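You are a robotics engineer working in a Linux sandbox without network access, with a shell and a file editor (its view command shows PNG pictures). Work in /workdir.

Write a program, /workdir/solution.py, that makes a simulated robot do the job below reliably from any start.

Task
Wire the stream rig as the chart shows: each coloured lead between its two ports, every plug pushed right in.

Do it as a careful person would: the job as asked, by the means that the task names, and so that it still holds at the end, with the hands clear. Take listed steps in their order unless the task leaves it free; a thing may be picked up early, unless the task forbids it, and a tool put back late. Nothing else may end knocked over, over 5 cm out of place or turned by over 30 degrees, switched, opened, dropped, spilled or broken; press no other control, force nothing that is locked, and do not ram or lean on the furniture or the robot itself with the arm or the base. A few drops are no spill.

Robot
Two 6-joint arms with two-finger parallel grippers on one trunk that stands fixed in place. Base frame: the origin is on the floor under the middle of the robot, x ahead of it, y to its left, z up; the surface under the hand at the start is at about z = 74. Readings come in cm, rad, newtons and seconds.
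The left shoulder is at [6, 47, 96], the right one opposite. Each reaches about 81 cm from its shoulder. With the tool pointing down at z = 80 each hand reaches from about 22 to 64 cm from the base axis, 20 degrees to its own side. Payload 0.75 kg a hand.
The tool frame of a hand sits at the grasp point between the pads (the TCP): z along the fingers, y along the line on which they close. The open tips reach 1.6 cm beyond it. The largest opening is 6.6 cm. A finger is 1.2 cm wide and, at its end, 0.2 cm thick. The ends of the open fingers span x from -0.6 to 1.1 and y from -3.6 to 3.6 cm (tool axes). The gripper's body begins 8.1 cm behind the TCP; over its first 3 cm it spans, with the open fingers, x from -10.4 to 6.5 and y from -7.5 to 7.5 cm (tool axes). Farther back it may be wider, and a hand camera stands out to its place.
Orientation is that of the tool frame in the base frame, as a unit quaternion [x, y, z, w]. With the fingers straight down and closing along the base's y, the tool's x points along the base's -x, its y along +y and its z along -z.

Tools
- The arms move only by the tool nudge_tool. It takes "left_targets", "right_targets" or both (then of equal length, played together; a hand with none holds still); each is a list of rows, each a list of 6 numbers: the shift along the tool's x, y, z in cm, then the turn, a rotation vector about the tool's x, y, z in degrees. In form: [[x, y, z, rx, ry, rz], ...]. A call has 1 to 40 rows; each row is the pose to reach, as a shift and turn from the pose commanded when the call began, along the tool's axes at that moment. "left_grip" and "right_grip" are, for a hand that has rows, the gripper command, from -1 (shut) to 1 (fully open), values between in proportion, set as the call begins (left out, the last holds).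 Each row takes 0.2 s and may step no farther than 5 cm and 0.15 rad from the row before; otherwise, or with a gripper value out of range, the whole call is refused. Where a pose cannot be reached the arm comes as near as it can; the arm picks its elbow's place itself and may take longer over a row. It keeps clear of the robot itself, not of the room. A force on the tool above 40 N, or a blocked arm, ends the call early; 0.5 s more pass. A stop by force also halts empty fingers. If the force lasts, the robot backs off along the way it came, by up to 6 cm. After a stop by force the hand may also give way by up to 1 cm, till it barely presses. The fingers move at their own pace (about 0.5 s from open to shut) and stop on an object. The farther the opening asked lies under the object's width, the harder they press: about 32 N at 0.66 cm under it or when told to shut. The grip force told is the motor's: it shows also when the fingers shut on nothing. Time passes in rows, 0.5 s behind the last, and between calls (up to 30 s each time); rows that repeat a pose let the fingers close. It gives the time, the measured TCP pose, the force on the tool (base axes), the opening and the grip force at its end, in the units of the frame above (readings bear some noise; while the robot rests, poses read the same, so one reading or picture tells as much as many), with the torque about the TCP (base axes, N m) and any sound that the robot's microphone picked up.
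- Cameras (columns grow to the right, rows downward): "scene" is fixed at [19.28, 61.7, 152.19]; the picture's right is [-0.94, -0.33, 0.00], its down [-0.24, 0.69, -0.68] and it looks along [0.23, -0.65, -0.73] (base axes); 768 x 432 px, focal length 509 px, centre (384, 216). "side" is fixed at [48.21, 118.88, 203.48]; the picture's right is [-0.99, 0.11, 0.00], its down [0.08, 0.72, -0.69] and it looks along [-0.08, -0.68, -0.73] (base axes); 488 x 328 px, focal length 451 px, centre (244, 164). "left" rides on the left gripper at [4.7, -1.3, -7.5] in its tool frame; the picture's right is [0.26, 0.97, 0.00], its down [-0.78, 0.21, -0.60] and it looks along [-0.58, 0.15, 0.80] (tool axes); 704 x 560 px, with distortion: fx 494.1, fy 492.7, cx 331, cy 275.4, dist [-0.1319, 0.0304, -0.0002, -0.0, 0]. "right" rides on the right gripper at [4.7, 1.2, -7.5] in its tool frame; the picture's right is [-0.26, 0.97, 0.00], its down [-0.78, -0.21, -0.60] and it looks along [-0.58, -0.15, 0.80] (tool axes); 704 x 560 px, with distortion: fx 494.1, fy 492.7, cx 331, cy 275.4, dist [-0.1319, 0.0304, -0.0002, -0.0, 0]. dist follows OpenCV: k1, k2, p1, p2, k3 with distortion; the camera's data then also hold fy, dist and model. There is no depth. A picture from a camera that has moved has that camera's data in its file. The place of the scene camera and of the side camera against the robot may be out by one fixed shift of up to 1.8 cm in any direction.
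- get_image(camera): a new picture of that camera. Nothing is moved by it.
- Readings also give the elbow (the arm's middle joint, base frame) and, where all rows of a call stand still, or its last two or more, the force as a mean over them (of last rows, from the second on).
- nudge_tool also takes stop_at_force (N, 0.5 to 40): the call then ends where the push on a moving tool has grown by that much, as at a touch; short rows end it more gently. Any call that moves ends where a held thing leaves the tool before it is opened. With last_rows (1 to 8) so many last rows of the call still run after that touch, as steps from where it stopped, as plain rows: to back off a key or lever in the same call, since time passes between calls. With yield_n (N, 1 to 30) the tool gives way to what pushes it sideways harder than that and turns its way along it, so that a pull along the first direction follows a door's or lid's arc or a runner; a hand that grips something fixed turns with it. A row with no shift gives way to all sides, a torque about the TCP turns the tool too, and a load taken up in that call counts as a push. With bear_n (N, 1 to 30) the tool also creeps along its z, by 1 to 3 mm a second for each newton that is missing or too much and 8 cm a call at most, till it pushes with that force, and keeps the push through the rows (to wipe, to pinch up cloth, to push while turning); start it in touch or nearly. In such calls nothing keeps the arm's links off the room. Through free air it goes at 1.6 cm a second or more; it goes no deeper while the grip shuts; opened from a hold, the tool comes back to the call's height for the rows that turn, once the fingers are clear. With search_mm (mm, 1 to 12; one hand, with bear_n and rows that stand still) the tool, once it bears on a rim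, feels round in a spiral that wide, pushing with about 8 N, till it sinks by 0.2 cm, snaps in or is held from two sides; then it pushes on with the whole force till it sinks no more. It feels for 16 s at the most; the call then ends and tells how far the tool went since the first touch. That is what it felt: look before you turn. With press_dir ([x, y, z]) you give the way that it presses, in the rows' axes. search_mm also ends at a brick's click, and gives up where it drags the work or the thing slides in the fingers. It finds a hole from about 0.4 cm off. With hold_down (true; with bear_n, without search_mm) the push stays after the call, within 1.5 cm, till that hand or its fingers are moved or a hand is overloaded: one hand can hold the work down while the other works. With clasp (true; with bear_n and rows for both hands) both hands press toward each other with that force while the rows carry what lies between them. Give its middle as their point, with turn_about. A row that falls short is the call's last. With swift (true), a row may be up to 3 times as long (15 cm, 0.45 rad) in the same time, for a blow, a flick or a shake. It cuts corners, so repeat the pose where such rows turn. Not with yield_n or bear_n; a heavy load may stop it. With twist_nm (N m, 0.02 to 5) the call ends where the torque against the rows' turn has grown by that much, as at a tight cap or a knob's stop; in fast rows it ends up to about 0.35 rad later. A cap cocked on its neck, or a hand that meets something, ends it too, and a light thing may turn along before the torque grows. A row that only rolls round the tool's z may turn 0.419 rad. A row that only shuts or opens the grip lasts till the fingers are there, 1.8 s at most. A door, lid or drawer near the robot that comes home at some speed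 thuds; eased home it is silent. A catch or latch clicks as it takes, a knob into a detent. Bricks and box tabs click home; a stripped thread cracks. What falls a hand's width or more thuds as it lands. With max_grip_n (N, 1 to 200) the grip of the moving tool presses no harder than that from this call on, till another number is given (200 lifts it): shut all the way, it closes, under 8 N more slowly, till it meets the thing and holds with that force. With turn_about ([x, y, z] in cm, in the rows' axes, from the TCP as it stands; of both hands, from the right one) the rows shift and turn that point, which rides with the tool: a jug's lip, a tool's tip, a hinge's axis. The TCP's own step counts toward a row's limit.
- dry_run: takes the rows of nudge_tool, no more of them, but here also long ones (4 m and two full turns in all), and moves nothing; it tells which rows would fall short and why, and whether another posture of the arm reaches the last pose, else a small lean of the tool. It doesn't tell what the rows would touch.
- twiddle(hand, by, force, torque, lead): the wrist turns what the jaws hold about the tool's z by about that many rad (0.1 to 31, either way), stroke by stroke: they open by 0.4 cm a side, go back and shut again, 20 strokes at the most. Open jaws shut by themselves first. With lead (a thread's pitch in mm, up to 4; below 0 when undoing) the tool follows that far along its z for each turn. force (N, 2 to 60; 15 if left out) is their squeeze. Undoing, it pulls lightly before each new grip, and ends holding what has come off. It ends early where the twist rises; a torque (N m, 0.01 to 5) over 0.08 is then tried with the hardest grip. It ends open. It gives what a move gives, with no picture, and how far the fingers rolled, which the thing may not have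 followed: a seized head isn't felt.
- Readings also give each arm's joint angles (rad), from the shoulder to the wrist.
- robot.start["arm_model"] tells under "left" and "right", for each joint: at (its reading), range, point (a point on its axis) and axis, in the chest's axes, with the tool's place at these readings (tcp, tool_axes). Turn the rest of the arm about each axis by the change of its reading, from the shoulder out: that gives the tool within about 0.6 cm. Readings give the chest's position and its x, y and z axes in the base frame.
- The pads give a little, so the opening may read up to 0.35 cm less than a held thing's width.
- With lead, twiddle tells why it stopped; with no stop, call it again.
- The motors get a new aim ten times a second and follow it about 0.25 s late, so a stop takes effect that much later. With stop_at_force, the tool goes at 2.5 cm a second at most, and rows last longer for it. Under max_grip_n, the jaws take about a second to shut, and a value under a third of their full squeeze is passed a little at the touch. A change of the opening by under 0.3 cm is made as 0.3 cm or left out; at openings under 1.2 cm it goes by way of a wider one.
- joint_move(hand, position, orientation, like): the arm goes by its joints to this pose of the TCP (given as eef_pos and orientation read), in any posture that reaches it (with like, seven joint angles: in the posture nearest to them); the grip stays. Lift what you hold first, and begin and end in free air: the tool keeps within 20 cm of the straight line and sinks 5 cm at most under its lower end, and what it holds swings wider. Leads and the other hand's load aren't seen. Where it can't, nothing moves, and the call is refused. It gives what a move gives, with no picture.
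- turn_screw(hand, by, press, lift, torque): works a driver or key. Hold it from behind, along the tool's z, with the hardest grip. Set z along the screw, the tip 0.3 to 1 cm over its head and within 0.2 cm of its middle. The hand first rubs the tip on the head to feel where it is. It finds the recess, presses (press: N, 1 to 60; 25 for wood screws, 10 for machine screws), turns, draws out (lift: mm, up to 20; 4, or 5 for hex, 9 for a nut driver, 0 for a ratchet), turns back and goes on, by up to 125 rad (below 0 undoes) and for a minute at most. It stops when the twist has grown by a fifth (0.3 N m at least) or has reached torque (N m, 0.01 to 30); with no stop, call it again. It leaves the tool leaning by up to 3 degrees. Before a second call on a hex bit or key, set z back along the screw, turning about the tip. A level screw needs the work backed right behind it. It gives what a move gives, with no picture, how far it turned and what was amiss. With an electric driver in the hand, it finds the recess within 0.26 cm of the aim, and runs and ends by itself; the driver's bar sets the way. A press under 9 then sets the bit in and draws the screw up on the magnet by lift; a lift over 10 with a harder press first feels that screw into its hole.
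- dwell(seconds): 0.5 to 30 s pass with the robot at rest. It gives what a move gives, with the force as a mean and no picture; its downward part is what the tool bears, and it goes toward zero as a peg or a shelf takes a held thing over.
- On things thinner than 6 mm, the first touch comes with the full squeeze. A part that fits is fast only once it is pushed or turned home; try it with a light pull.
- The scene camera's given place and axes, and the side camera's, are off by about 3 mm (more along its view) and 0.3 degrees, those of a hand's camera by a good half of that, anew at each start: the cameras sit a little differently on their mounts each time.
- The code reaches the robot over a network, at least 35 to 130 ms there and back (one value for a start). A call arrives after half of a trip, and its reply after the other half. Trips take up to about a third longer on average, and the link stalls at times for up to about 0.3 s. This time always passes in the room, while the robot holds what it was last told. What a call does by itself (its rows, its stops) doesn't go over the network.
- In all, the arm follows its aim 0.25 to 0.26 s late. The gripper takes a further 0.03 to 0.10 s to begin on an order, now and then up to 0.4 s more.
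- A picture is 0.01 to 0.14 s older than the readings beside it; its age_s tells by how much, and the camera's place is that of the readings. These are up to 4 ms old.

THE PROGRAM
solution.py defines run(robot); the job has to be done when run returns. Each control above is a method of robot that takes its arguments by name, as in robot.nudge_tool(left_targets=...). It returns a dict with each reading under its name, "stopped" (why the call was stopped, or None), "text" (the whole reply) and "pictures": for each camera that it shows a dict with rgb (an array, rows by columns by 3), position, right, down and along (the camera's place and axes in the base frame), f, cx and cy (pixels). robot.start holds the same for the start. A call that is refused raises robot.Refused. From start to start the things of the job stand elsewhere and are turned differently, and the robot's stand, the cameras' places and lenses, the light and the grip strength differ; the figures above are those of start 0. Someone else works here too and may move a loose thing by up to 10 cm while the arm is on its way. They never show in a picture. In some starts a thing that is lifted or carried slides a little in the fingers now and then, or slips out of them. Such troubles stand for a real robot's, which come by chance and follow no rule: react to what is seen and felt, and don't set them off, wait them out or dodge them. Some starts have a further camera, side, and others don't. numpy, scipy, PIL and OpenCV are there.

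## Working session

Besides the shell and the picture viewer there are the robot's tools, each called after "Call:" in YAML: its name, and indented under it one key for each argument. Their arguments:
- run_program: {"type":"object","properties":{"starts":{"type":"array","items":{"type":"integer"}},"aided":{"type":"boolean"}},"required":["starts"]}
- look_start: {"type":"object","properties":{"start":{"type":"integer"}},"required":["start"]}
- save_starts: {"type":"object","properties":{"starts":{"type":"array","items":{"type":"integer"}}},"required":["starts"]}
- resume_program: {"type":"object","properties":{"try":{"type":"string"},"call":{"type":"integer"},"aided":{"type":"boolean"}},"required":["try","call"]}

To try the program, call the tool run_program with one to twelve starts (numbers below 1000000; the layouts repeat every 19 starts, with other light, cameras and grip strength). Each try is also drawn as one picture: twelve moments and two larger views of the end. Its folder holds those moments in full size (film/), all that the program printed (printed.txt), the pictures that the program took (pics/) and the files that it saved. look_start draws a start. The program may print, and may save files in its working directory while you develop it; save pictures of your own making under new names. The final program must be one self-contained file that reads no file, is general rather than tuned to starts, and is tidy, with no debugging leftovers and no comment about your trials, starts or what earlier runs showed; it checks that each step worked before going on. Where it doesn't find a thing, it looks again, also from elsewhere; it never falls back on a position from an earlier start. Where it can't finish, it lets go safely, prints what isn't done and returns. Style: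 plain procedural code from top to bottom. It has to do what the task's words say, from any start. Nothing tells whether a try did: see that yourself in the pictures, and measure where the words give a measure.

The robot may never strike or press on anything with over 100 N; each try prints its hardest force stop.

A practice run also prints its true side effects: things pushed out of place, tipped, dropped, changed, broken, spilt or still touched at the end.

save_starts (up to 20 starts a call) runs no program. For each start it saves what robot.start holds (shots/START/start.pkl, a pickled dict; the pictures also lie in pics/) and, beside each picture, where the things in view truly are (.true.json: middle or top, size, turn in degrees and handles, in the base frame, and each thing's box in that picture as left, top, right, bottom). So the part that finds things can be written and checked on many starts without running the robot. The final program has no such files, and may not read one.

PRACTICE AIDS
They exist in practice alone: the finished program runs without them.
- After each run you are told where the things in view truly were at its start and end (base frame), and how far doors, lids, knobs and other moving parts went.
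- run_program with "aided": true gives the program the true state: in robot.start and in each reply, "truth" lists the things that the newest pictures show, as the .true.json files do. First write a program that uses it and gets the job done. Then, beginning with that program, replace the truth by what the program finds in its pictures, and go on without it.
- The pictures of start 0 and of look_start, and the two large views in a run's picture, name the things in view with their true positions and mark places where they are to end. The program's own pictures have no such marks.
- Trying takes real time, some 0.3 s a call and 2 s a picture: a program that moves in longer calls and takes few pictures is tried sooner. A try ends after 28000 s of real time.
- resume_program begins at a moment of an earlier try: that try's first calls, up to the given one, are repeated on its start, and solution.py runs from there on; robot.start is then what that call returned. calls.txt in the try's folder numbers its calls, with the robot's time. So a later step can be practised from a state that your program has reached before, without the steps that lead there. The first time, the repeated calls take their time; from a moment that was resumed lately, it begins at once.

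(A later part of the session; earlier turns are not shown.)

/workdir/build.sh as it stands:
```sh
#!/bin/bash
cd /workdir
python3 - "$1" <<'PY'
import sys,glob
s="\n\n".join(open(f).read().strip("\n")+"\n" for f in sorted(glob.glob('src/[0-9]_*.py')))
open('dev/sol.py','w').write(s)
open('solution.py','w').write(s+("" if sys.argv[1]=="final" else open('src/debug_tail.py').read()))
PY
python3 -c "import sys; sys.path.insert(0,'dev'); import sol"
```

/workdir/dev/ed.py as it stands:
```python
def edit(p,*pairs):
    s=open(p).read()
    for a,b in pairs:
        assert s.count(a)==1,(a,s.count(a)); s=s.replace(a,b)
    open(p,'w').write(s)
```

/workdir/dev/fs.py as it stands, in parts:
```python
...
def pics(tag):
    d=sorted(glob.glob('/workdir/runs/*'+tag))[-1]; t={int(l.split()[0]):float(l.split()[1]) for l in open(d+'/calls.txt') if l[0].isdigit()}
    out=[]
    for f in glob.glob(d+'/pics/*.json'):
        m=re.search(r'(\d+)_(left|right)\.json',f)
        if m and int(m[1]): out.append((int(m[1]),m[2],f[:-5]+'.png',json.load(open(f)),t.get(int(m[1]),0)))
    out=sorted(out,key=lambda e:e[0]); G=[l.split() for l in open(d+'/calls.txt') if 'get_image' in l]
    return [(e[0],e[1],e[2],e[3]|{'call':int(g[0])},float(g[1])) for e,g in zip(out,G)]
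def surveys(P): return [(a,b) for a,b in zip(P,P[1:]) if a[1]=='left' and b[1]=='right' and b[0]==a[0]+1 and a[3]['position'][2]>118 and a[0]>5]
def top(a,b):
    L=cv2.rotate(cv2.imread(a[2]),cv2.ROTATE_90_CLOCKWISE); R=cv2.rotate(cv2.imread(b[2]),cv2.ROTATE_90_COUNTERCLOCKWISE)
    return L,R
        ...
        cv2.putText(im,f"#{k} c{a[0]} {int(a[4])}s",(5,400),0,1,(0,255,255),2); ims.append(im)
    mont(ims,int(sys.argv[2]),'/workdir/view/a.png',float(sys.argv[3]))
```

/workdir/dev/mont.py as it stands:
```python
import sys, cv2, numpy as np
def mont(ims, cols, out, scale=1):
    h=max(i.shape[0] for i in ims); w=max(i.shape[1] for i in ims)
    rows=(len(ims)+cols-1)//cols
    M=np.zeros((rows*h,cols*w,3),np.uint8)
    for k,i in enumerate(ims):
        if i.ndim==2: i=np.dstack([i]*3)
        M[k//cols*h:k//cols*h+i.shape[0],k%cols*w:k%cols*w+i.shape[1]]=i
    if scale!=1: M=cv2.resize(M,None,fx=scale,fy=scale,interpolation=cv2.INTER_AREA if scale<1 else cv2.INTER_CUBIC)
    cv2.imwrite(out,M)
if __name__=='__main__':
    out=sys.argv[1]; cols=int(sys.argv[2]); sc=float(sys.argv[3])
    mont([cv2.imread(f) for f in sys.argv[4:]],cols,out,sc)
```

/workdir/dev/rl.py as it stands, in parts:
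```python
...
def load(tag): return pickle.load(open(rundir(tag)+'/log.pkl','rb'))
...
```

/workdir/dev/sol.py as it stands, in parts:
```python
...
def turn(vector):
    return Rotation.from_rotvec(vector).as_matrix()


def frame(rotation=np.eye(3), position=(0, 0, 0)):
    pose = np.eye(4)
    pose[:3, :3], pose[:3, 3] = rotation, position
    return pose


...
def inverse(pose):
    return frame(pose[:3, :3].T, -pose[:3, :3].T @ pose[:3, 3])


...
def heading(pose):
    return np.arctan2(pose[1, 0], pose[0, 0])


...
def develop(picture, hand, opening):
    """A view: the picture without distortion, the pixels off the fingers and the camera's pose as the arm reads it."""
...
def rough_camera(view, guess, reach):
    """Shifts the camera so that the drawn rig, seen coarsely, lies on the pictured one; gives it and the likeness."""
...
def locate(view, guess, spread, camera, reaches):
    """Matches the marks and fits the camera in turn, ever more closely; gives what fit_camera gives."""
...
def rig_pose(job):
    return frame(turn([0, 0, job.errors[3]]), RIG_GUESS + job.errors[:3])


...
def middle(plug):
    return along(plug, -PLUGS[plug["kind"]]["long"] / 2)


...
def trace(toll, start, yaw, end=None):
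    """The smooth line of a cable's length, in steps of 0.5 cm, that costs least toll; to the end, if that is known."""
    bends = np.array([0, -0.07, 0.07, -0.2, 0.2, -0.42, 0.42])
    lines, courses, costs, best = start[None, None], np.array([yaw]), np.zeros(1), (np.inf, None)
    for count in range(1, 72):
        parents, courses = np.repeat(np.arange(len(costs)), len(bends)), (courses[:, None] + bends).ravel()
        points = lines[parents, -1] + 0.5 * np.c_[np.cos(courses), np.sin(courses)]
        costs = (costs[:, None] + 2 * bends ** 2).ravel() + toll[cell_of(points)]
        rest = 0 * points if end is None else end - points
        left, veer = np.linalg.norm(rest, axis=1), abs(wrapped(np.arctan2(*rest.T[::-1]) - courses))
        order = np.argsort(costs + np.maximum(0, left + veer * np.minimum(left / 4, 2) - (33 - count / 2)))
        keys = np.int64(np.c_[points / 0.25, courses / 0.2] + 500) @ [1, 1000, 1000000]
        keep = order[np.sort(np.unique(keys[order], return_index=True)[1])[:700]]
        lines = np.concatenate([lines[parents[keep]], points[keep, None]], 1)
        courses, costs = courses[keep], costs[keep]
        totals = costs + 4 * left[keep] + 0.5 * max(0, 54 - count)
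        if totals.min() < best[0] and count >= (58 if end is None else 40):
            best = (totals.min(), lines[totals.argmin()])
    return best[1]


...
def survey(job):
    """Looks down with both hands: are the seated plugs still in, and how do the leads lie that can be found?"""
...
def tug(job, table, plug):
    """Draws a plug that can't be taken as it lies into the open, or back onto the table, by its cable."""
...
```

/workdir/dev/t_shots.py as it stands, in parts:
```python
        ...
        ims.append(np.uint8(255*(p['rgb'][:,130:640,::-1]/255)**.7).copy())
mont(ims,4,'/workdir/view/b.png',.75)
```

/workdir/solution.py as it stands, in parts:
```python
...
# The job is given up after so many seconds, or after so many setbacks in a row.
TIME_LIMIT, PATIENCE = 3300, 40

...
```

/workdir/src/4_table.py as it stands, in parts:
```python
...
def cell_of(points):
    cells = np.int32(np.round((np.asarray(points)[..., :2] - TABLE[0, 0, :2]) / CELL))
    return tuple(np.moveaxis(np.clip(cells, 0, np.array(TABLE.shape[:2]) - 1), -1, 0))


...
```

Call:
run_program:
  starts: [131,134,136,138,139,140,143,145,146,148]
  aided: false

```text
start 131: the program ran to its end; ended at 1068 s after 689 calls; force stops 0; side effects: none; picture: runs/054_start131/film.png
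truly, at the start (base frame, cm): blue lead middle [41.1, 33.5, 74.3]; blue plug middle [48.9, 40.8, 74.7], turned -61.0 degrees; blue plug middle [51.4, 36.2, 74.7], turned -61.0 degrees; red lead middle [31.7, 26.9, 74.3]; red plug middle [42.1, 27.0, 74.5], turned -102.0 degrees; red plug middle [40.9, 22.0, 74.5], turned -104.0 degrees; black lead middle [33.8, 12.7, 74.3]; black plug middle [43.3, 16.6, 74.6], turned -83.0 degrees; black plug middle [43.9, 11.4, 74.6], turned -83.0 degrees; purple lead middle [39.0, 4.3, 74.3]; purple plug middle [48.9, 7.3, 74.5], turned -87.0 degrees; purple plug middle [49.2, 2.1, 74.5], turned -87.0 degrees; yellow lead middle [38.2, -13.8, 74.3]; yellow plug middle [45.5, -6.4, 74.7], turned -59.0 degrees; yellow plug middle [48.2, -10.8, 74.7], turned -59.0 degrees; orange lead middle [39.1, -24.6, 74.3]
truly, at the end (base frame, cm): blue lead middle [43.7, 26.9, 76.5]; blue plug middle [52.6, 37.2, 78.0], turned -90.0 degrees; blue plug middle [52.6, 16.4, 78.0], turned -90.0 degrees; red lead middle [43.7, 12.0, 76.6]; red plug middle [52.2, 22.4, 77.9], turned -89.0 degrees; red plug middle [52.2, 1.6, 78.0], turned -91.0 degrees; black lead middle [42.6, 30.1, 76.5]; black plug middle [52.2, 32.8, 78.0], turned -90.0 degrees; black plug middle [52.1, 26.8, 78.0], turned -90.0 degrees; purple lead middle [42.3, -5.8, 76.1]; purple plug middle [52.2, -2.8, 77.9], turned -90.0 degrees; purple plug middle [52.2, -8.8, 78.0], turned -90.0 degrees; yellow lead middle [42.7, 8.9, 76.1]; yellow plug middle [52.5, 11.9, 78.0], turned -88.0 degrees; yellow plug middle [52.6, 6.0, 78.0], turned -90.0 degrees; orange lead middle [43.2, -24.5, 76.7]
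Every plug was seen to be home in its port.

start 134: the program ran to its end; ended at 893 s after 598 calls; force stops 0; side effects: none; picture: runs/054_start134/film.png
truly, at the start (base frame, cm): blue lead middle [33.5, 28.0, 74.3]; blue plug middle [44.0, 26.2, 74.7], turned -114.0 degrees; blue plug middle [41.9, 21.4, 74.7], turned -114.0 degrees; red lead middle [34.5, 16.2, 74.3]; red plug middle [44.5, 13.5, 74.5], turned -120.0 degrees; red plug middle [41.9, 8.9, 74.5], turned -120.0 degrees; black lead middle [30.7, 0.0, 74.3]; black plug middle [40.4, 3.3, 74.6], turned -86.0 degrees; black plug middle [40.8, -1.9, 74.6], turned -86.0 degrees; purple lead middle [29.0, -11.3, 74.3]; purple plug middle [38.5, -7.2, 74.5], turned -81.0 degrees; purple plug middle [39.3, -12.3, 74.5], turned -81.0 degrees; yellow lead middle [30.2, -23.5, 74.3]; yellow plug middle [38.7, -17.5, 74.7], turned -67.0 degrees; yellow plug middle [40.1, -21.1, 74.7], turned -63.0 degrees; orange lead middle [28.7, -33.1, 74.7]
truly, at the end (base frame, cm): blue lead middle [38.8, 16.9, 76.1]; blue plug middle [47.6, 27.2, 78.0], turned -90.0 degrees; blue plug middle [47.6, 6.4, 78.0], turned -90.0 degrees; red lead middle [38.7, 2.0, 76.7]; red plug middle [47.2, 12.4, 77.9], turned -90.0 degrees; red plug middle [47.2, -8.4, 78.0], turned -90.0 degrees; black lead middle [37.5, 19.8, 76.4]; black plug middle [47.2, 22.8, 78.0], turned -90.0 degrees; black plug middle [47.2, 16.8, 78.0], turned -90.0 degrees; purple lead middle [37.3, -15.8, 76.2]; purple plug middle [47.2, -12.8, 78.0], turned -90.0 degrees; purple plug middle [47.2, -18.8, 78.0], turned -90.0 degrees; yellow lead middle [37.7, -0.9, 76.1]; yellow plug middle [47.6, 2.0, 78.0], turned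 -90.0 degrees; yellow plug middle [47.6, -4.0, 78.0], turned -90.0 degrees; orange lead middle [38.3, -35.0, 77.1]
Every plug was seen to be home in its port.

start 136: the program ran to its end; ended at 804 s after 438 calls; force stops 0; side effects: none; picture: runs/054_start136/film.png
truly, at the start (base frame, cm): blue lead middle [34.9, 37.3, 74.3]; blue plug middle [45.3, 34.6, 74.7], turned -118.0 degrees; blue plug middle [42.8, 30.0, 74.7], turned -118.0 degrees; red lead middle [33.3, 17.5, 74.3]; red plug middle [43.5, 19.4, 74.5], turned -94.0 degrees; red plug middle [43.1, 14.2, 74.5], turned -94.0 degrees; black lead middle [26.1, 9.2, 74.4]; black plug middle [36.5, 10.1, 74.6], turned -100.0 degrees; black plug middle [35.1, 4.1, 74.7], turned -105.0 degrees; purple lead middle [36.1, 3.9, 74.3]; purple plug middle [46.5, 4.3, 74.5], turned -102.0 degrees; purple plug middle [45.4, -0.7, 74.5], turned -102.0 degrees; yellow lead middle [33.6, -4.3, 74.3]; yellow plug middle [43.8, -6.4, 74.7], turned -116.0 degrees; yellow plug middle [41.6, -11.1, 74.7], turned -116.0 degrees; orange lead middle [28.6, -20.6, 74.3]
truly, at the end (base frame, cm): blue lead middle [34.9, 37.3, 74.3]; blue plug middle [45.3, 34.6, 74.7], turned -118.0 degrees; blue plug middle [42.8, 30.0, 74.7], turned -118.0 degrees; red lead middle [29.1, 7.9, 74.4]; red plug middle [38.7, 11.7, 74.5], turned -89.0 degrees; red plug middle [39.4, 4.9, 74.6], turned -90.0 degrees; black lead middle [37.2, 29.4, 75.3]; black plug middle [45.6, 26.7, 74.6], turned -122.0 degrees; black plug middle [47.2, 27.9, 78.0], turned -91.0 degrees; purple lead middle [29.2, -18.0, 74.4]; purple plug middle [38.8, -13.9, 74.5], turned -88.0 degrees; purple plug middle [39.6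, -21.1, 74.6], turned -88.0 degrees; yellow lead middle [37.7, 4.0, 76.1]; yellow plug middle [47.6, 7.0, 78.0], turned -90.0 degrees; yellow plug middle [47.6, 1.0, 78.0], turned -90.0 degrees; orange lead middle [38.3, -30.0, 76.5]
Setback: the black lead is out of reach.
Setback: the black lead is out of reach.
Setback: the black lead is out of reach.
Setback: the black lead is out of reach.
Setback: the black lead is out of reach.
Setback: the black lead is out of reach.
Setback: the black lead is out of reach.
Setback: the black lead is out of reach.
Setback: the black lead is out of reach.
Setback: the black lead is out of reach.
Setback: the black lead is out of reach.
Setback: the black lead is out of reach.
Setback: the black lead is out of reach.
Setback: the black lead is out of reach.
Setback: the black lead is out of reach.
Setback: the black lead is out of reach.
Setback: the black lead is out of reach.
Setback: the black lead is out of reach.
Setback: the black lead is out of reach.
Setback: the black lead is out of reach.
Setback: the black lead is out of reach.
Setback: the black lead is out of reach.
Setback: the black lead is out of reach.
Setback: the black lead is out of reach.
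Setback: the black lead is out of reach.
Setback: the black lead is out of reach.
Setback: the black lead is out of reach.
Setback: the black lead is out of reach.
Setback: the black lead is out of reach.
Setback: the black lead is out of reach.
Setback: the black lead is out of reach.
Setback: the black lead is out of reach.
Setback: the black lead is out of reach.
Setback: the black lead is out of reach.
Setback: the black lead is out of reach.
Setback: the black lead is out of reach.
Setback: the black lead is out of reach.
Setback: the black lead is out of reach.
Setback: the black lead is out of reach.
Setback: the black lead is out of reach.
Not done: CONSOLE LAN, CAPTURE VIDEO, CAPTURE USB, ROUTER LAN 1, MINI PC USB 1, MINI PC USB 2, INTERFACE USB.

start 138: the program ran to its end; ended at 1095 s after 728 calls; force stops 0; side effects: none; picture: runs/054_start138/film.png
truly, at the start (base frame, cm): blue lead middle [41.1, 30.8, 74.3]; blue plug middle [49.5, 37.4, 74.7], turned -66.0 degrees; blue plug middle [51.6, 32.6, 74.7], turned -66.0 degrees; red lead middle [37.6, 22.8, 74.3]; red plug middle [47.2, 26.8, 74.5], turned -82.0 degrees; red plug middle [47.8, 21.6, 74.5], turned -83.0 degrees; black lead middle [41.2, 10.0, 74.4]; black plug middle [50.6, 15.6, 74.6], turned -70.0 degrees; black plug middle [50.7, 10.3, 74.6], turned -68.0 degrees; purple lead middle [38.9, 3.4, 74.5]; purple plug middle [49.2, 4.2, 74.5], turned -101.0 degrees; purple plug middle [48.5, -1.0, 74.5], turned -99.0 degrees; yellow lead middle [38.0, -7.1, 74.3]; yellow plug middle [48.2, -4.6, 74.7], turned -91.0 degrees; yellow plug middle [48.1, -9.8, 74.7], turned -91.0 degrees; orange lead middle [29.2, -21.2, 74.3]
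truly, at the end (base frame, cm): blue lead middle [43.6, 26.6, 76.5]; blue plug middle [52.5, 37.1, 78.0], turned -88.0 degrees; blue plug middle [52.5, 16.5, 78.0], turned -92.0 degrees; red lead middle [43.9, 12.5, 76.7]; red plug middle [52.2, 22.4, 78.0], turned -90.0 degrees; red plug middle [52.2, 1.6, 78.1], turned -91.0 degrees; black lead middle [42.6, 29.9, 76.3]; black plug middle [52.2, 32.8, 78.0], turned -90.0 degrees; black plug middle [52.2, 26.8, 78.1], turned -90.0 degrees; purple lead middle [42.4, -5.8, 76.2]; purple plug middle [52.2, -2.8, 78.0], turned -90.0 degrees; purple plug middle [52.2, -8.8, 78.0], turned -90.0 degrees; yellow lead middle [42.6, 9.1, 76.4]; yellow plug middle [52.6, 12.0, 78.0], turned -90.0 degrees; yellow plug middle [52.6, 6.0, 78.0], turned -90.0 degrees; orange lead middle [43.3, -25.1, 76.3]
Setback: a finger landed on something beside the yellow plug.
Every plug was seen to be home in its port.

start 139: the program ran to its end; ended at 920 s after 626 calls; force stops 0; side effects: none; picture: runs/054_start139/film.png
truly, at the start (base frame, cm): blue lead middle [26.9, 25.7, 74.3]; blue plug middle [37.2, 28.8, 74.7], turned -88.0 degrees; blue plug middle [37.4, 23.6, 74.7], turned -88.0 degrees; red lead middle [35.7, 31.2, 74.4]; red plug middle [46.0, 31.4, 74.5], turned -104.0 degrees; red plug middle [44.7, 26.3, 74.5], turned -104.0 degrees; black lead middle [36.1, 16.0, 74.3]; black plug middle [46.1, 18.4, 74.6], turned -91.0 degrees; black plug middle [46.0, 13.2, 74.6], turned -91.0 degrees; purple lead middle [34.4, 2.6, 74.3]; purple plug middle [43.5, 7.7, 74.5], turned -75.0 degrees; purple plug middle [44.8, 2.6, 74.5], turned -75.0 degrees; yellow lead middle [27.2, -1.0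, 74.4]; yellow plug middle [37.6, -2.0, 74.7], turned -108.0 degrees; yellow plug middle [35.8, -7.0, 74.7], turned -112.0 degrees; orange lead middle [33.9, -10.4, 74.3]
truly, at the end (base frame, cm): blue lead middle [38.6, 31.9, 76.7]; blue plug middle [47.6, 42.2, 78.0], turned -90.0 degrees; blue plug middle [47.5, 21.4, 78.0], turned -90.0 degrees; red lead middle [38.7, 17.1, 76.8]; red plug middle [47.2, 27.4, 78.0], turned -90.0 degrees; red plug middle [47.2, 6.6, 78.0], turned -90.0 degrees; black lead middle [37.5, 34.7, 76.2]; black plug middle [47.2, 37.8, 78.0], turned -90.0 degrees; black plug middle [47.1, 31.8, 78.0], turned -90.0 degrees; purple lead middle [37.3, -0.8, 76.1]; purple plug middle [47.2, 2.2, 78.0], turned -90.0 degrees; purple plug middle [47.2, -3.8, 77.9], turned -90.0 degrees; yellow lead middle [37.7, 14.1, 76.2]; yellow plug middle [47.6, 17.0, 77.9], turned -90.0 degrees; yellow plug middle [47.6, 11.0, 78.0], turned -90.0 degrees; orange lead middle [38.3, -19.8, 76.7]
Setback: stopped in row 6 (left hand): the held thing left the tool; the commanded pose is now the measured one.
Every plug was seen to be home in its port.

start 140: the program ran to its end; ended at 925 s after 653 calls; force stops 0; side effects: none; picture: runs/054_start140/film.png
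truly, at the start (base frame, cm): blue lead middle [29.9, 28.8, 74.3]; blue plug middle [40.5, 30.0, 74.7], turned -98.0 degrees; blue plug middle [39.8, 24.8, 74.7], turned -98.0 degrees; red lead middle [36.7, 16.8, 74.3]; red plug middle [46.9, 18.9, 74.5], turned -93.0 degrees; red plug middle [46.6, 13.7, 74.5], turned -93.0 degrees; black lead middle [33.7, 8.2, 74.3]; black plug middle [43.9, 9.5, 74.6], turned -98.0 degrees; black plug middle [43.2, 4.3, 74.6], turned -98.0 degrees; purple lead middle [34.0, 0.0, 74.4]; purple plug middle [44.2, -2.5, 74.5], turned -118.0 degrees; purple plug middle [41.3, -7.7, 74.6], turned -122.0 degrees; yellow lead middle [40.0, -8.3, 74.3]; yellow plug middle [50.4, -9.3, 74.7], turned -111.0 degrees; yellow plug middle [48.6, -14.2, 74.7], turned -110.0 degrees; orange lead middle [32.4, -23.7, 74.3]
truly, at the end (base frame, cm): blue lead middle [43.8, 21.8, 76.2]; blue plug middle [52.6, 32.2, 78.0], turned -90.0 degrees; blue plug middle [52.6, 11.4, 78.0], turned -90.0 degrees; red lead middle [43.9, 7.0, 76.1]; red plug middle [52.2, 17.4, 78.0], turned -89.0 degrees; red plug middle [52.2, -3.4, 78.0], turned -90.0 degrees; black lead middle [42.5, 24.7, 76.4]; black plug middle [52.2, 27.8, 78.0], turned -90.0 degrees; black plug middle [52.2, 21.8, 78.1], turned -90.0 degrees; purple lead middle [42.3, -10.7, 76.2]; purple plug middle [52.2, -7.8, 78.0], turned -90.0 degrees; purple plug middle [52.2, -13.8, 77.9], turned -90.0 degrees; yellow lead middle [42.6, 4.0, 76.4]; yellow plug middle [52.6, 7.0, 78.0], turned -90.0 degrees; yellow plug middle [52.6, 1.0, 78.0], turned -89.0 degrees; orange lead middle [43.4, -29.9, 76.2]
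Every plug was seen to be home in its port.

start 143: the program ran to its end; ended at 1329 s after 868 calls; force stops 0; side effects: none; picture: runs/054_start143/film.png
truly, at the start (base frame, cm): blue lead middle [32.1, 33.0, 74.3]; blue plug middle [42.6, 30.7, 74.7], turned -117.0 degrees; blue plug middle [40.2, 26.0, 74.7], turned -117.0 degrees; red lead middle [31.1, 19.9, 74.3]; red plug middle [41.4, 18.4, 74.5], turned -113.0 degrees; red plug middle [39.3, 13.6, 74.5], turned -113.0 degrees; black lead middle [31.2, 4.7, 74.4]; black plug middle [40.9, 8.0, 74.7], turned -86.0 degrees; black plug middle [41.2, 2.8, 74.6], turned -86.0 degrees; purple lead middle [41.2, 7.8, 74.3]; purple plug middle [51.5, 7.3, 74.5], turned -107.0 degrees; purple plug middle [50.0, 2.3, 74.5], turned -107.0 degrees; yellow lead middle [40.3, -11.4, 74.3]; yellow plug middle [48.2, -4.6, 74.7], turned -64.0 degrees; yellow plug middle [50.5, -9.3, 74.7], turned -64.0 degrees; orange lead middle [36.5, -26.5, 74.3]
truly, at the end (base frame, cm): blue lead middle [43.8, 21.9, 76.2]; blue plug middle [52.6, 32.2, 78.0], turned -90.0 degrees; blue plug middle [52.6, 11.4, 78.0], turned -90.0 degrees; red lead middle [43.8, 7.1, 76.8]; red plug middle [52.2, 17.4, 78.0], turned -90.0 degrees; red plug middle [52.2, -3.4, 78.0], turned -90.0 degrees; black lead middle [42.3, 24.8, 77.5]; black plug middle [52.1, 27.8, 78.0], turned -91.0 degrees; black plug middle [52.2, 21.8, 78.0], turned -90.0 degrees; purple lead middle [42.3, -10.7, 76.2]; purple plug middle [52.2, -7.8, 78.0], turned -90.0 degrees; purple plug middle [52.2, -13.8, 77.9], turned -90.0 degrees; yellow lead middle [42.8, 4.2, 76.0]; yellow plug middle [52.5, 7.0, 78.0], turned -90.0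 degrees; yellow plug middle [52.6, 1.0, 78.0], turned -90.0 degrees; orange lead middle [43.3, -29.9, 76.5]
Setback: the yellow plug is not where it was seen.
Setback: the yellow plug is not where it was seen.
Setback: the black plug was not gripped properly.
Every plug was seen to be home in its port.

start 145: the program ran to its end; ended at 971 s after 687 calls; force stops 0; side effects: none; picture: runs/054_start145/film.png
truly, at the start (base frame, cm): blue lead middle [35.1, 38.5, 74.3]; blue plug middle [45.6, 40.7, 74.7], turned -92.0 degrees; blue plug middle [45.4, 35.5, 74.7], turned -92.0 degrees; red lead middle [36.7, 22.5, 74.4]; red plug middle [46.2, 27.0, 74.5], turned -79.0 degrees; red plug middle [46.9, 21.9, 74.5], turned -78.0 degrees; black lead middle [38.8, 16.1, 74.4]; black plug middle [48.8, 14.6, 74.6], turned -113.0 degrees; black plug middle [47.2, 10.3, 74.6], turned -112.0 degrees; purple lead middle [34.9, -0.3, 74.3]; purple plug middle [44.1, 4.5, 74.5], turned -77.0 degrees; purple plug middle [45.3, -0.6, 74.5], turned -77.0 degrees; yellow lead middle [36.4, -8.2, 74.3]; yellow plug middle [46.7, -6.5, 74.7], turned -95.0 degrees; yellow plug middle [46.2, -11.7, 74.7], turned -95.0 degrees; orange lead middle [38.8, -16.0, 74.3]
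truly, at the end (base frame, cm): blue lead middle [43.6, 26.8, 76.7]; blue plug middle [52.5, 37.2, 78.1], turned -90.0 degrees; blue plug middle [52.6, 16.4, 78.0], turned -90.0 degrees; red lead middle [44.0, 12.1, 76.1]; red plug middle [52.2, 22.4, 78.0], turned -90.0 degrees; red plug middle [52.2, 1.6, 78.0], turned -91.0 degrees; black lead middle [42.6, 29.9, 76.1]; black plug middle [52.2, 32.8, 78.0], turned -91.0 degrees; black plug middle [52.2, 26.8, 78.0], turned -90.0 degrees; purple lead middle [42.3, -5.8, 76.1]; purple plug middle [52.2, -2.8, 78.0], turned -90.0 degrees; purple plug middle [52.2, -8.8, 78.0], turned -90.0 degrees; yellow lead middle [42.7, 9.0, 76.1]; yellow plug middle [52.6, 12.0, 78.0], turned -90.0 degrees; yellow plug middle [52.6, 6.0, 77.9], turned -90.0 degrees; orange lead middle [43.3, -24.8, 76.5]
Every plug was seen to be home in its port.

start 146: the program ran to its end; ended at 860 s after 613 calls; force stops 0; side effects: none; picture: runs/054_start146/film.png
truly, at the start (base frame, cm): blue lead middle [35.2, 26.7, 74.3]; blue plug middle [45.0, 31.0, 74.7], turned -80.0 degrees; blue plug middle [45.9, 25.9, 74.7], turned -80.0 degrees; red lead middle [28.5, 12.1, 74.3]; red plug middle [38.9, 12.5, 74.5], turned -103.0 degrees; red plug middle [37.7, 7.4, 74.5], turned -103.0 degrees; black lead middle [35.2, 0.6, 74.3]; black plug middle [44.4, 5.0, 74.6], turned -79.0 degrees; black plug middle [45.4, -0.1, 74.6], turned -79.0 degrees; purple lead middle [31.2, -14.6, 74.5]; purple plug middle [38.8, -7.4, 74.5], turned -59.0 degrees; purple plug middle [40.9, -11.6, 74.6], turned -57.0 degrees; yellow lead middle [31.9, -18.8, 74.3]; yellow plug middle [42.6, -17.6, 74.7], turned -96.0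 degrees; yellow plug middle [41.0, -24.0, 74.7], turned -104.0 degrees; orange lead middle [25.5, -32.7, 74.3]
truly, at the end (base frame, cm): blue lead middle [38.9, 16.4, 76.0]; blue plug middle [47.6, 27.2, 78.0], turned -89.0 degrees; blue plug middle [47.6, 6.4, 78.0], turned -90.0 degrees; red lead middle [38.7, 2.1, 76.7]; red plug middle [47.2, 12.4, 78.0], turned -90.0 degrees; red plug middle [47.2, -8.4, 77.9], turned -91.0 degrees; black lead middle [37.5, 19.8, 76.5]; black plug middle [47.2, 22.8, 78.0], turned -90.0 degrees; black plug middle [47.2, 16.8, 78.0], turned -90.0 degrees; purple lead middle [37.4, -16.2, 76.1]; purple plug middle [47.2, -12.8, 77.9], turned -90.0 degrees; purple plug middle [47.2, -18.8, 78.0], turned -90.0 degrees; yellow lead middle [37.7, -0.8, 76.1]; yellow plug middle [47.6, 2.0, 78.0], turned -90.0 degrees; yellow plug middle [47.6, -4.0, 78.0], turned -90.0 degrees; orange lead middle [38.3, -34.8, 76.5]
Every plug was seen to be home in its port.

start 148: the program ran to its end; ended at 1291 s after 874 calls; force stops 0; side effects: none; picture: runs/054_start148/film.png
truly, at the start (base frame, cm): blue lead middle [36.3, 17.8, 74.3]; blue plug middle [46.6, 16.0, 74.7], turned -109.0 degrees; blue plug middle [44.9, 11.1, 74.7], turned -109.0 degrees; red lead middle [25.1, 7.6, 74.3]; red plug middle [33.1, 14.3, 74.5], turned -65.0 degrees; red plug middle [35.3, 9.6, 74.5], turned -65.0 degrees; black lead middle [35.3, 5.3, 74.3]; black plug middle [45.9, 5.0, 74.6], turned -126.0 degrees; black plug middle [42.8, 0.8, 74.6], turned -126.0 degrees; purple lead middle [28.4, -9.6, 74.3]; purple plug middle [38.6, -7.4, 74.5], turned -92.0 degrees; purple plug middle [38.4, -12.6, 74.5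], turned -92.0 degrees; yellow lead middle [26.8, -17.8, 74.3]; yellow plug middle [37.2, -17.0, 74.7], turned -100.0 degrees; yellow plug middle [36.3, -22.1, 74.7], turned -100.0 degrees; orange lead middle [25.3, -36.1, 74.3]
truly, at the end (base frame, cm): blue lead middle [38.8, 17.2, 76.1]; blue plug middle [47.6, 27.2, 78.0], turned -90.0 degrees; blue plug middle [47.6, 6.4, 78.0], turned -90.0 degrees; red lead middle [38.8, 1.6, 76.7]; red plug middle [47.2, 12.4, 77.9], turned -90.0 degrees; red plug middle [47.2, -8.4, 78.0], turned -90.0 degrees; black lead middle [38.3, 17.0, 76.5]; black plug middle [47.2, 22.8, 78.0], turned -90.0 degrees; black plug middle [47.2, 16.8, 78.0], turned -90.0 degrees; purple lead middle [37.3, -15.8, 76.2]; purple plug middle [47.2, -12.8, 77.9], turned -90.0 degrees; purple plug middle [47.2, -18.8, 78.0], turned -90.0 degrees; yellow lead middle [37.7, -0.8, 76.1]; yellow plug middle [47.6, 2.0, 78.0], turned -90.0 degrees; yellow plug middle [47.6, -4.0, 78.0], turned -90.0 degrees; orange lead middle [38.3, -34.8, 76.3]
Setback: a finger landed on something beside the green plug.
Setback: the yellow plug is not where it was seen.
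Setback: the yellow plug is not where it was seen.
Setback: the yellow cable was not pinched properly.
Every plug was seen to be home in its port.
```

```bash
cd /workdir && cp solution.py old/sol_054.py && cp -r src old/src_054 && cd dev && python3 - <<'PY'
import glob, cv2, numpy as np
from mont import mont
from fs import *
ims=[]
for d in sorted(glob.glob('/workdir/runs/054_start*')):
    im=cv2.imread(d+'/film.png')[600:1000,708:1212].copy()
    cv2.putText(im,d.split('start')[1],(5,390),0,1,(0,255,255),2); ims.append(im)
mont(ims,4,'/workdir/view/b.png',1.0)
S=surveys(pics('054_start136')); n=len(S); print(n,[int(a[4]) for a,b in S]); ims=[]
for k in list(range(n-44,n-39))+[n-1]:
    a,b=S[k]; L,R=top(a,b); im=np.uint8(255*(L[150:560,20:]/255)**.6)
    cv2.putText(im,f"#{k} {int(a[4])}s",(5,400),0,.8,(0,255,255),2); ims.append(im)
mont(ims,3,'/workdir/view/a.png',1.1)
PY
```

```text
45 [38, 75, 111, 153, 199, 245, 292, 335, 373, 419, 463, 501, 538, 544, 550, 567, 575, 583, 599, 607, 614, 621, 636, 643, 650, 656, 669, 675, 682, 688, 694, 706, 713, 719, 726, 732, 745, 751, 757, 763, 770, 776, 789, 796, 803]
```

View /workdir/view/a.png

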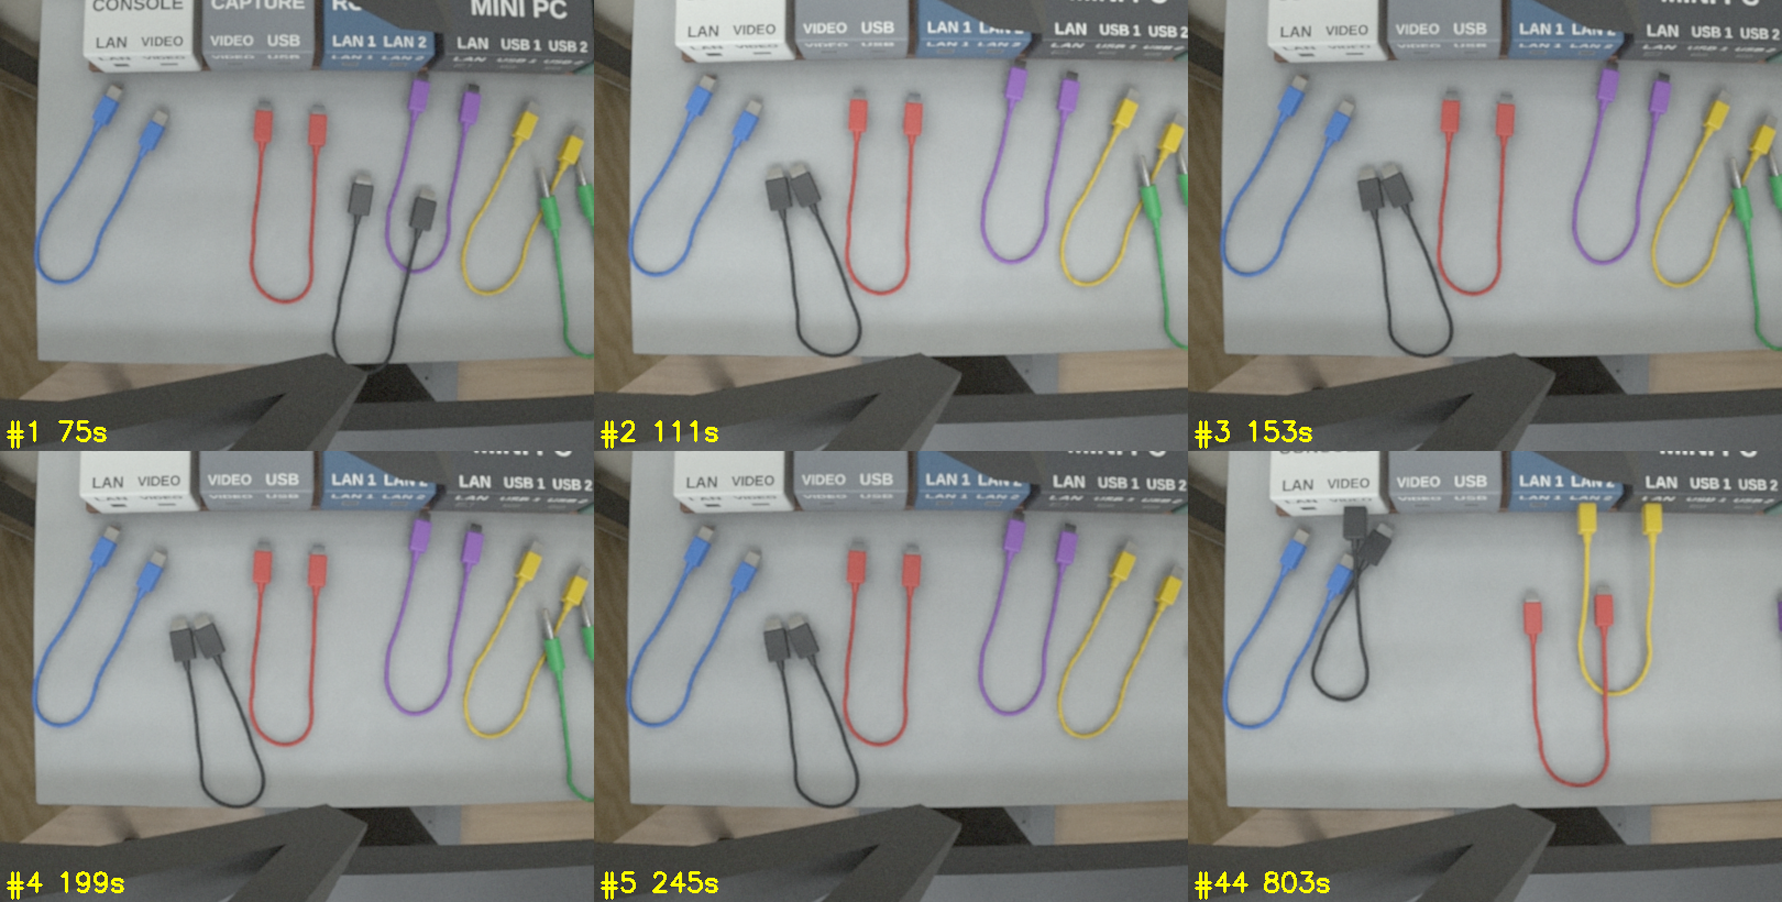

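View /workdir/view/b.png

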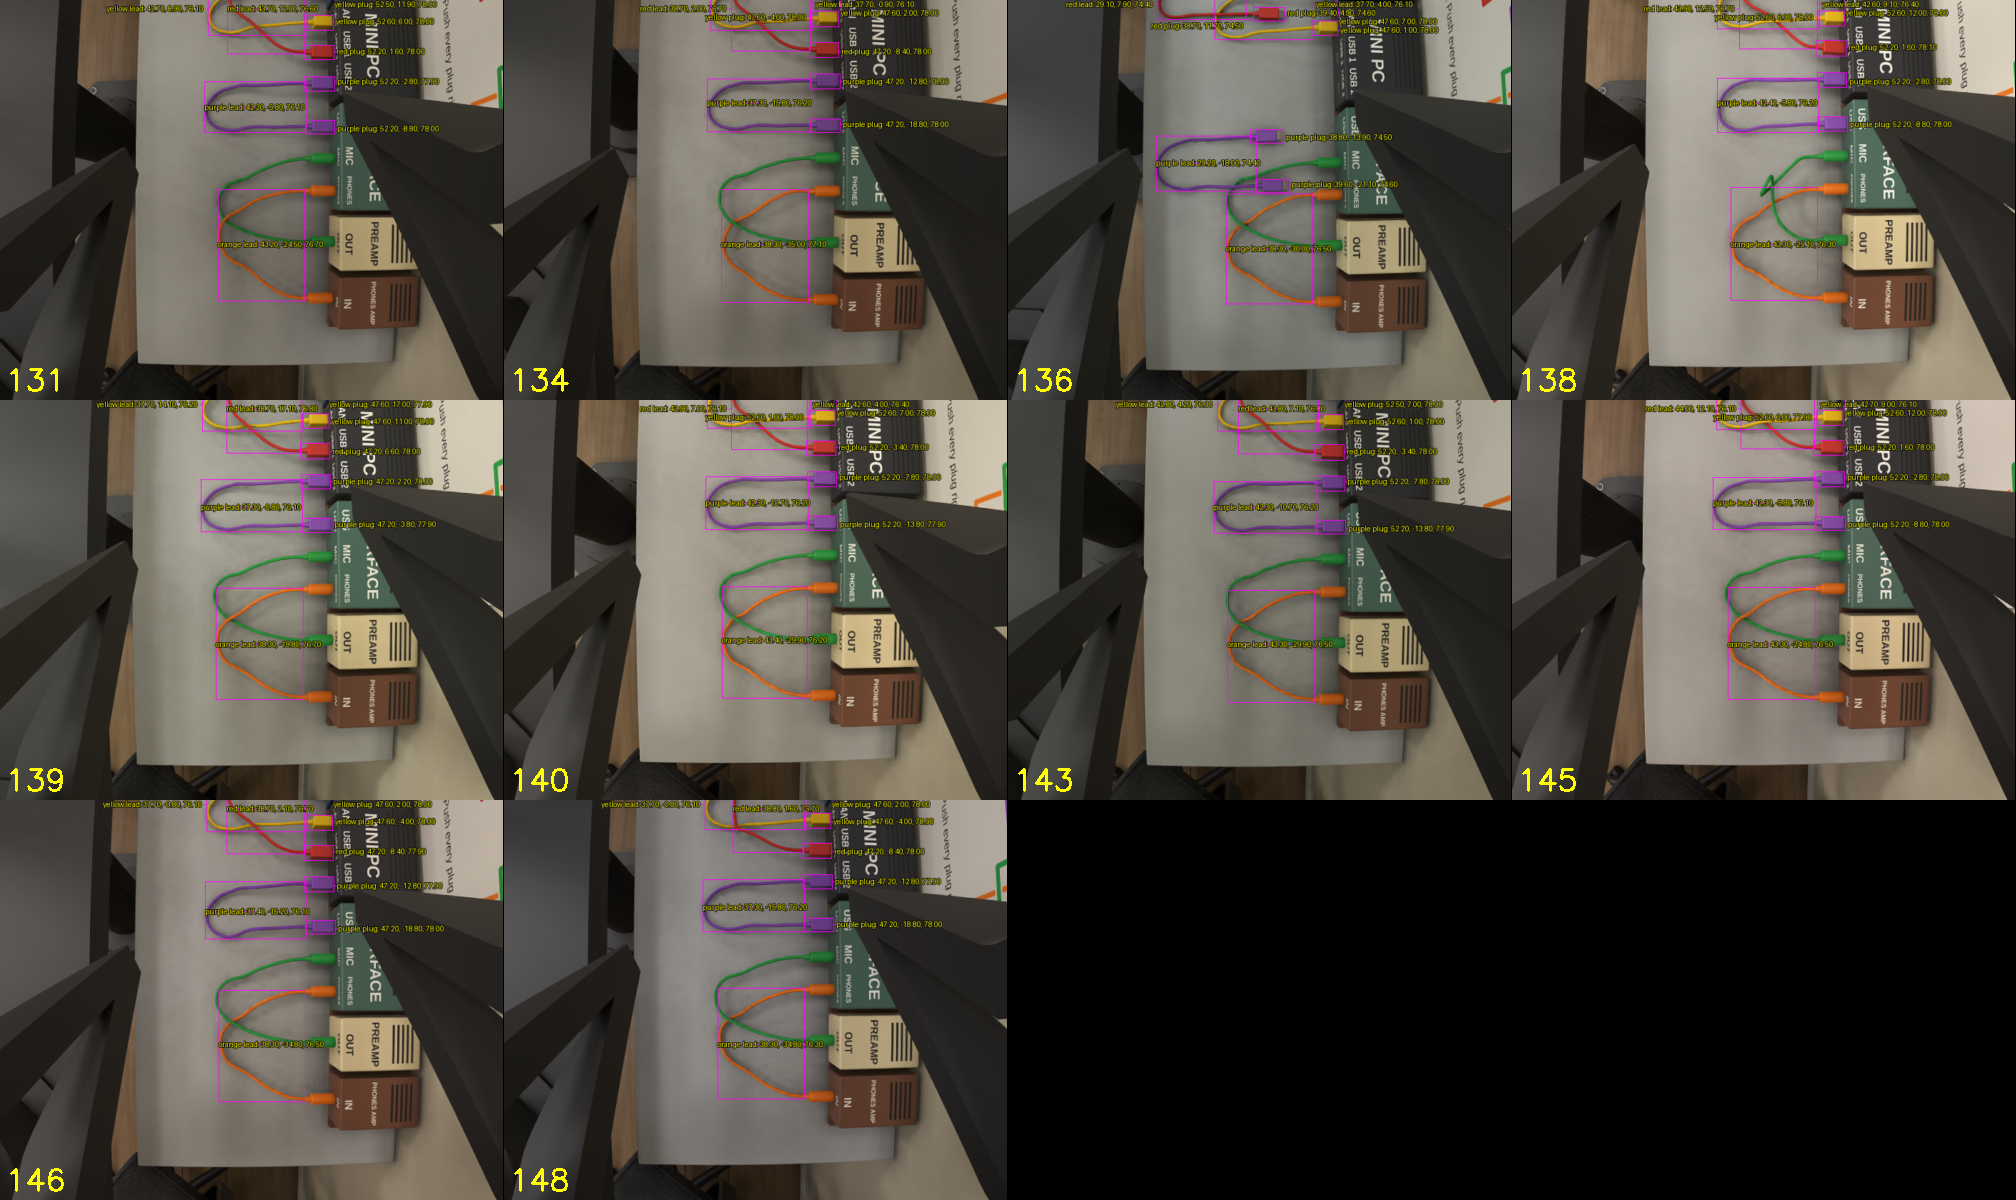

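```bash
cd /workdir/dev && cat > t_136.py <<'PY'
import sys,pickle,glob; sys.path.insert(0,'/workdir/dev')
from sol import *
import sol
from fs import pics,surveys
np.set_printoptions(precision=1,suppress=True,linewidth=200)
T=pickle.load(open(sorted(glob.glob('/workdir/runs/051_start*/tables.pkl'))[0],'rb'))[-1]
job=SimpleNamespace(arms=T['arms'],errors=np.zeros(28),gaps={k:0 for k in (1,5,6,10,11,12,13)},slips=defaultdict(list),blanks=defaultdict(list),loose={},checked=set(range(14)),searches=0,
  wiring="blue black black red blue yellow yellow red purple purple green orange green orange".split(),misses=Counter(),laid=defaultdict(list))
job.errors[:3]=[-3,5,0]
a,b=surveys(pics('054_start136'))[-1]; views=[]
for n,h,f,j,t in (a,b):
    pic=dict(j); pic['rgb']=cv2.imread(f)[...,::-1].copy()
    v=develop(pic,h,6.6); g=inverse(rig_pose(job))@v['read']
    r,_=max([rough_camera(v,g@frame(turn([0,0,tw])),120) for tw in (0,-.06,.06)],key=lambda o:o[1])
    cam,ev,m=locate(v,g,np.diag([3,3,3,.1,.1,.1])**2,r,(20,10,4)); print(h,(m<1).sum(),len(m),cam[:3,3]); views.append(v|{'camera':cam})
it=iter(views); sol.park=lambda *a:None; sol.look=lambda *a:next(it); sol.search=lambda j,c:print('search',c)
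table=survey(job)
for p in table.plugs:
    if p['colour']=='black': print(p['port'],middle(p),heading(p['pose']),'lost' in p,p['root'])
print(len(table.lines['black'])); print(table.lines['black'][::10].T)
sol.take_cable=lambda job,c,h,r:print('pinch',h,r[0][:3,3],r[-1][:3,3])
try: tug(job,table,[p for p in table.plugs if p['port']==2][0])
except Amiss as e: print(e)
pickle.dump((job,table),open('s136.pkl','wb'))
PY
timeout 120 python3 t_136.py
```

```text
left 55 55 [-13.9  20.   52. ]
right 49 49 [-13.6 -20.6  51.6]
1 [-1.5 30.8  4. ] 0.0 False [-3.1 31.6]
2 [-3.1 29.8  0.6] -0.5267361783787512 False [-5.1 31. ]
201
[[ 1.7 -0.3 -2.3 -4.2 -4.  -2.2 -1.   0.6  2.6  4.5  6.4  7.4  5.8  4.   2.   0.  -1.8 -3.8 -4.4 -2.7 -1. ]
 [31.6 31.6 31.6 31.2 29.4 29.5 31.1 32.1 32.  32.1 32.6 31.2 30.4 31.1 31.5 31.4 30.7 30.8 30.6 29.6 28.6]]
the black lead is out of reach
```

```bash
cd /workdir/dev && python3 - <<'PY'
import pickle,glob,numpy as np
n=0;bad={}
R=sorted(glob.glob('/workdir/runs/0[3-5]*_start*/tables.pkl'))
for f in R:
    try: Ts=pickle.load(open(f,'rb'))
    except Exception: continue
    for k,T in enumerate(Ts):
        n+=1
        for c,l in T['lines'].items():
            if l[36:-36,0].max()>0: bad.setdefault(f.split('/')[3],[]).append((k,c,round(l[36:-36,0].max(),1)))
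print(len(R),n,len(bad))
for k,v in bad.items(): print(k,len(v),v[:4])
PY
cp sol.py sol_054.py
sed -i 's/        costs = (costs\[:, None\] + 2 \* bends \*\* 2).ravel() + toll\[cell_of(points)\]$/        costs = (costs[:, None] + 2 * bends ** 2).ravel() + toll[cell_of(points)] + 3 * (points[:, 0] > -1)/' sol.py; diff sol.py sol_054.py; timeout 120 python3 t_136.py
```

```text
93 2015 7
032_start53 16 [(13, 'black', np.float64(0.6)), (14, 'black', np.float64(0.0)), (15, 'black', np.float64(0.4)), (18, 'black', np.float64(0.0))]
036_start72 1 [(26, 'yellow', np.float64(4.8))]
041_start67 1 [(7, 'yellow', np.float64(5.1))]
043_start26 1 [(17, 'orange', np.float64(11.2))]
045_start80 1 [(24, 'black', np.float64(4.9))]
051_start84 5 [(26, 'yellow', np.float64(7.7)), (27, 'yellow', np.float64(2.7)), (30, 'yellow', np.float64(6.9)), (31, 'yellow', np.float64(7.3))]
053_start120 1 [(47, 'yellow', np.float64(10.9))]
900c900
<         costs = (costs[:, None] + 2 * bends ** 2).ravel() + toll[cell_of(points)] + 3 * (points[:, 0] > -1)
---
>         costs = (costs[:, None] + 2 * bends ** 2).ravel() + toll[cell_of(points)]
left 55 55 [-13.9  20.   52. ]
right 49 49 [-13.6 -20.6  51.6]
1 [-1.5 30.8  4. ] 0.0 False [-3.1 31.6]
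2 [-3.1 29.8  0.6] -0.5267361783787512 False [-5.1 31. ]
203
[[  1.7  -0.3  -2.3  -4.3  -6.3  -8.3 -10.3 -12.2 -14.2 -16.2 -17.5 -17.1 -15.8 -13.9 -12.  -10.2  -8.4  -6.7  -4.8  -3.   -1.3]
 [ 31.6  31.6  31.6  31.6  31.7  31.4  31.2  31.   30.6  30.8  32.2  34.1  35.5  35.5  34.9  34.1  33.1  32.   30.8  29.8  28.8]]
pinch left [-16.4  35.1   1.6] [-22.4  35.2   2.6]
```

```bash
cd /workdir && rm dev/sol_054.py && PYTHONPATH=dev python3 - <<'PY'
from ed import edit
edit('src/4_table.py',
("""        costs = (costs[:, None] + 2 * bends ** 2).ravel() + toll[cell_of(points)]
""", """        in_rig = points[:, 0] > -0.5
        costs = (costs[:, None] + 2 * bends ** 2).ravel() + toll[cell_of(points)] + 3 * in_rig
"""))
PY
./build.sh final && cp solution.py old/sol_final.py && diff old/sol_054.py solution.py; (cd dev && timeout 100 python3 t_136.py | tail -3); sed -i 's/^TIME_LIMIT, PATIENCE = 3300, 40$/TIME_LIMIT, PATIENCE = 2000, 40/' solution.py; diff old/sol_final.py solution.py
```

```text
900c900,901
<         costs = (costs[:, None] + 2 * bends ** 2).ravel() + toll[cell_of(points)]
---
>         in_rig = points[:, 0] > -0.5
>         costs = (costs[:, None] + 2 * bends ** 2).ravel() + toll[cell_of(points)] + 3 * in_rig
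[[  1.7  -0.3  -2.3  -4.3  -6.3  -8.3 -10.3 -12.2 -14.2 -16.2 -17.5 -17.1 -15.8 -13.9 -12.  -10.2  -8.4  -6.7  -4.8  -3.   -1.3]
 [ 31.6  31.6  31.6  31.6  31.7  31.4  31.2  31.   30.6  30.8  32.2  34.1  35.5  35.5  34.8  34.1  33.1  32.   30.8  29.8  28.8]]
pinch left [-16.4  35.1   1.6] [-22.4  35.2   2.6]
1905c1905
< TIME_LIMIT, PATIENCE = 3300, 40
---
> TIME_LIMIT, PATIENCE = 2000, 40
```

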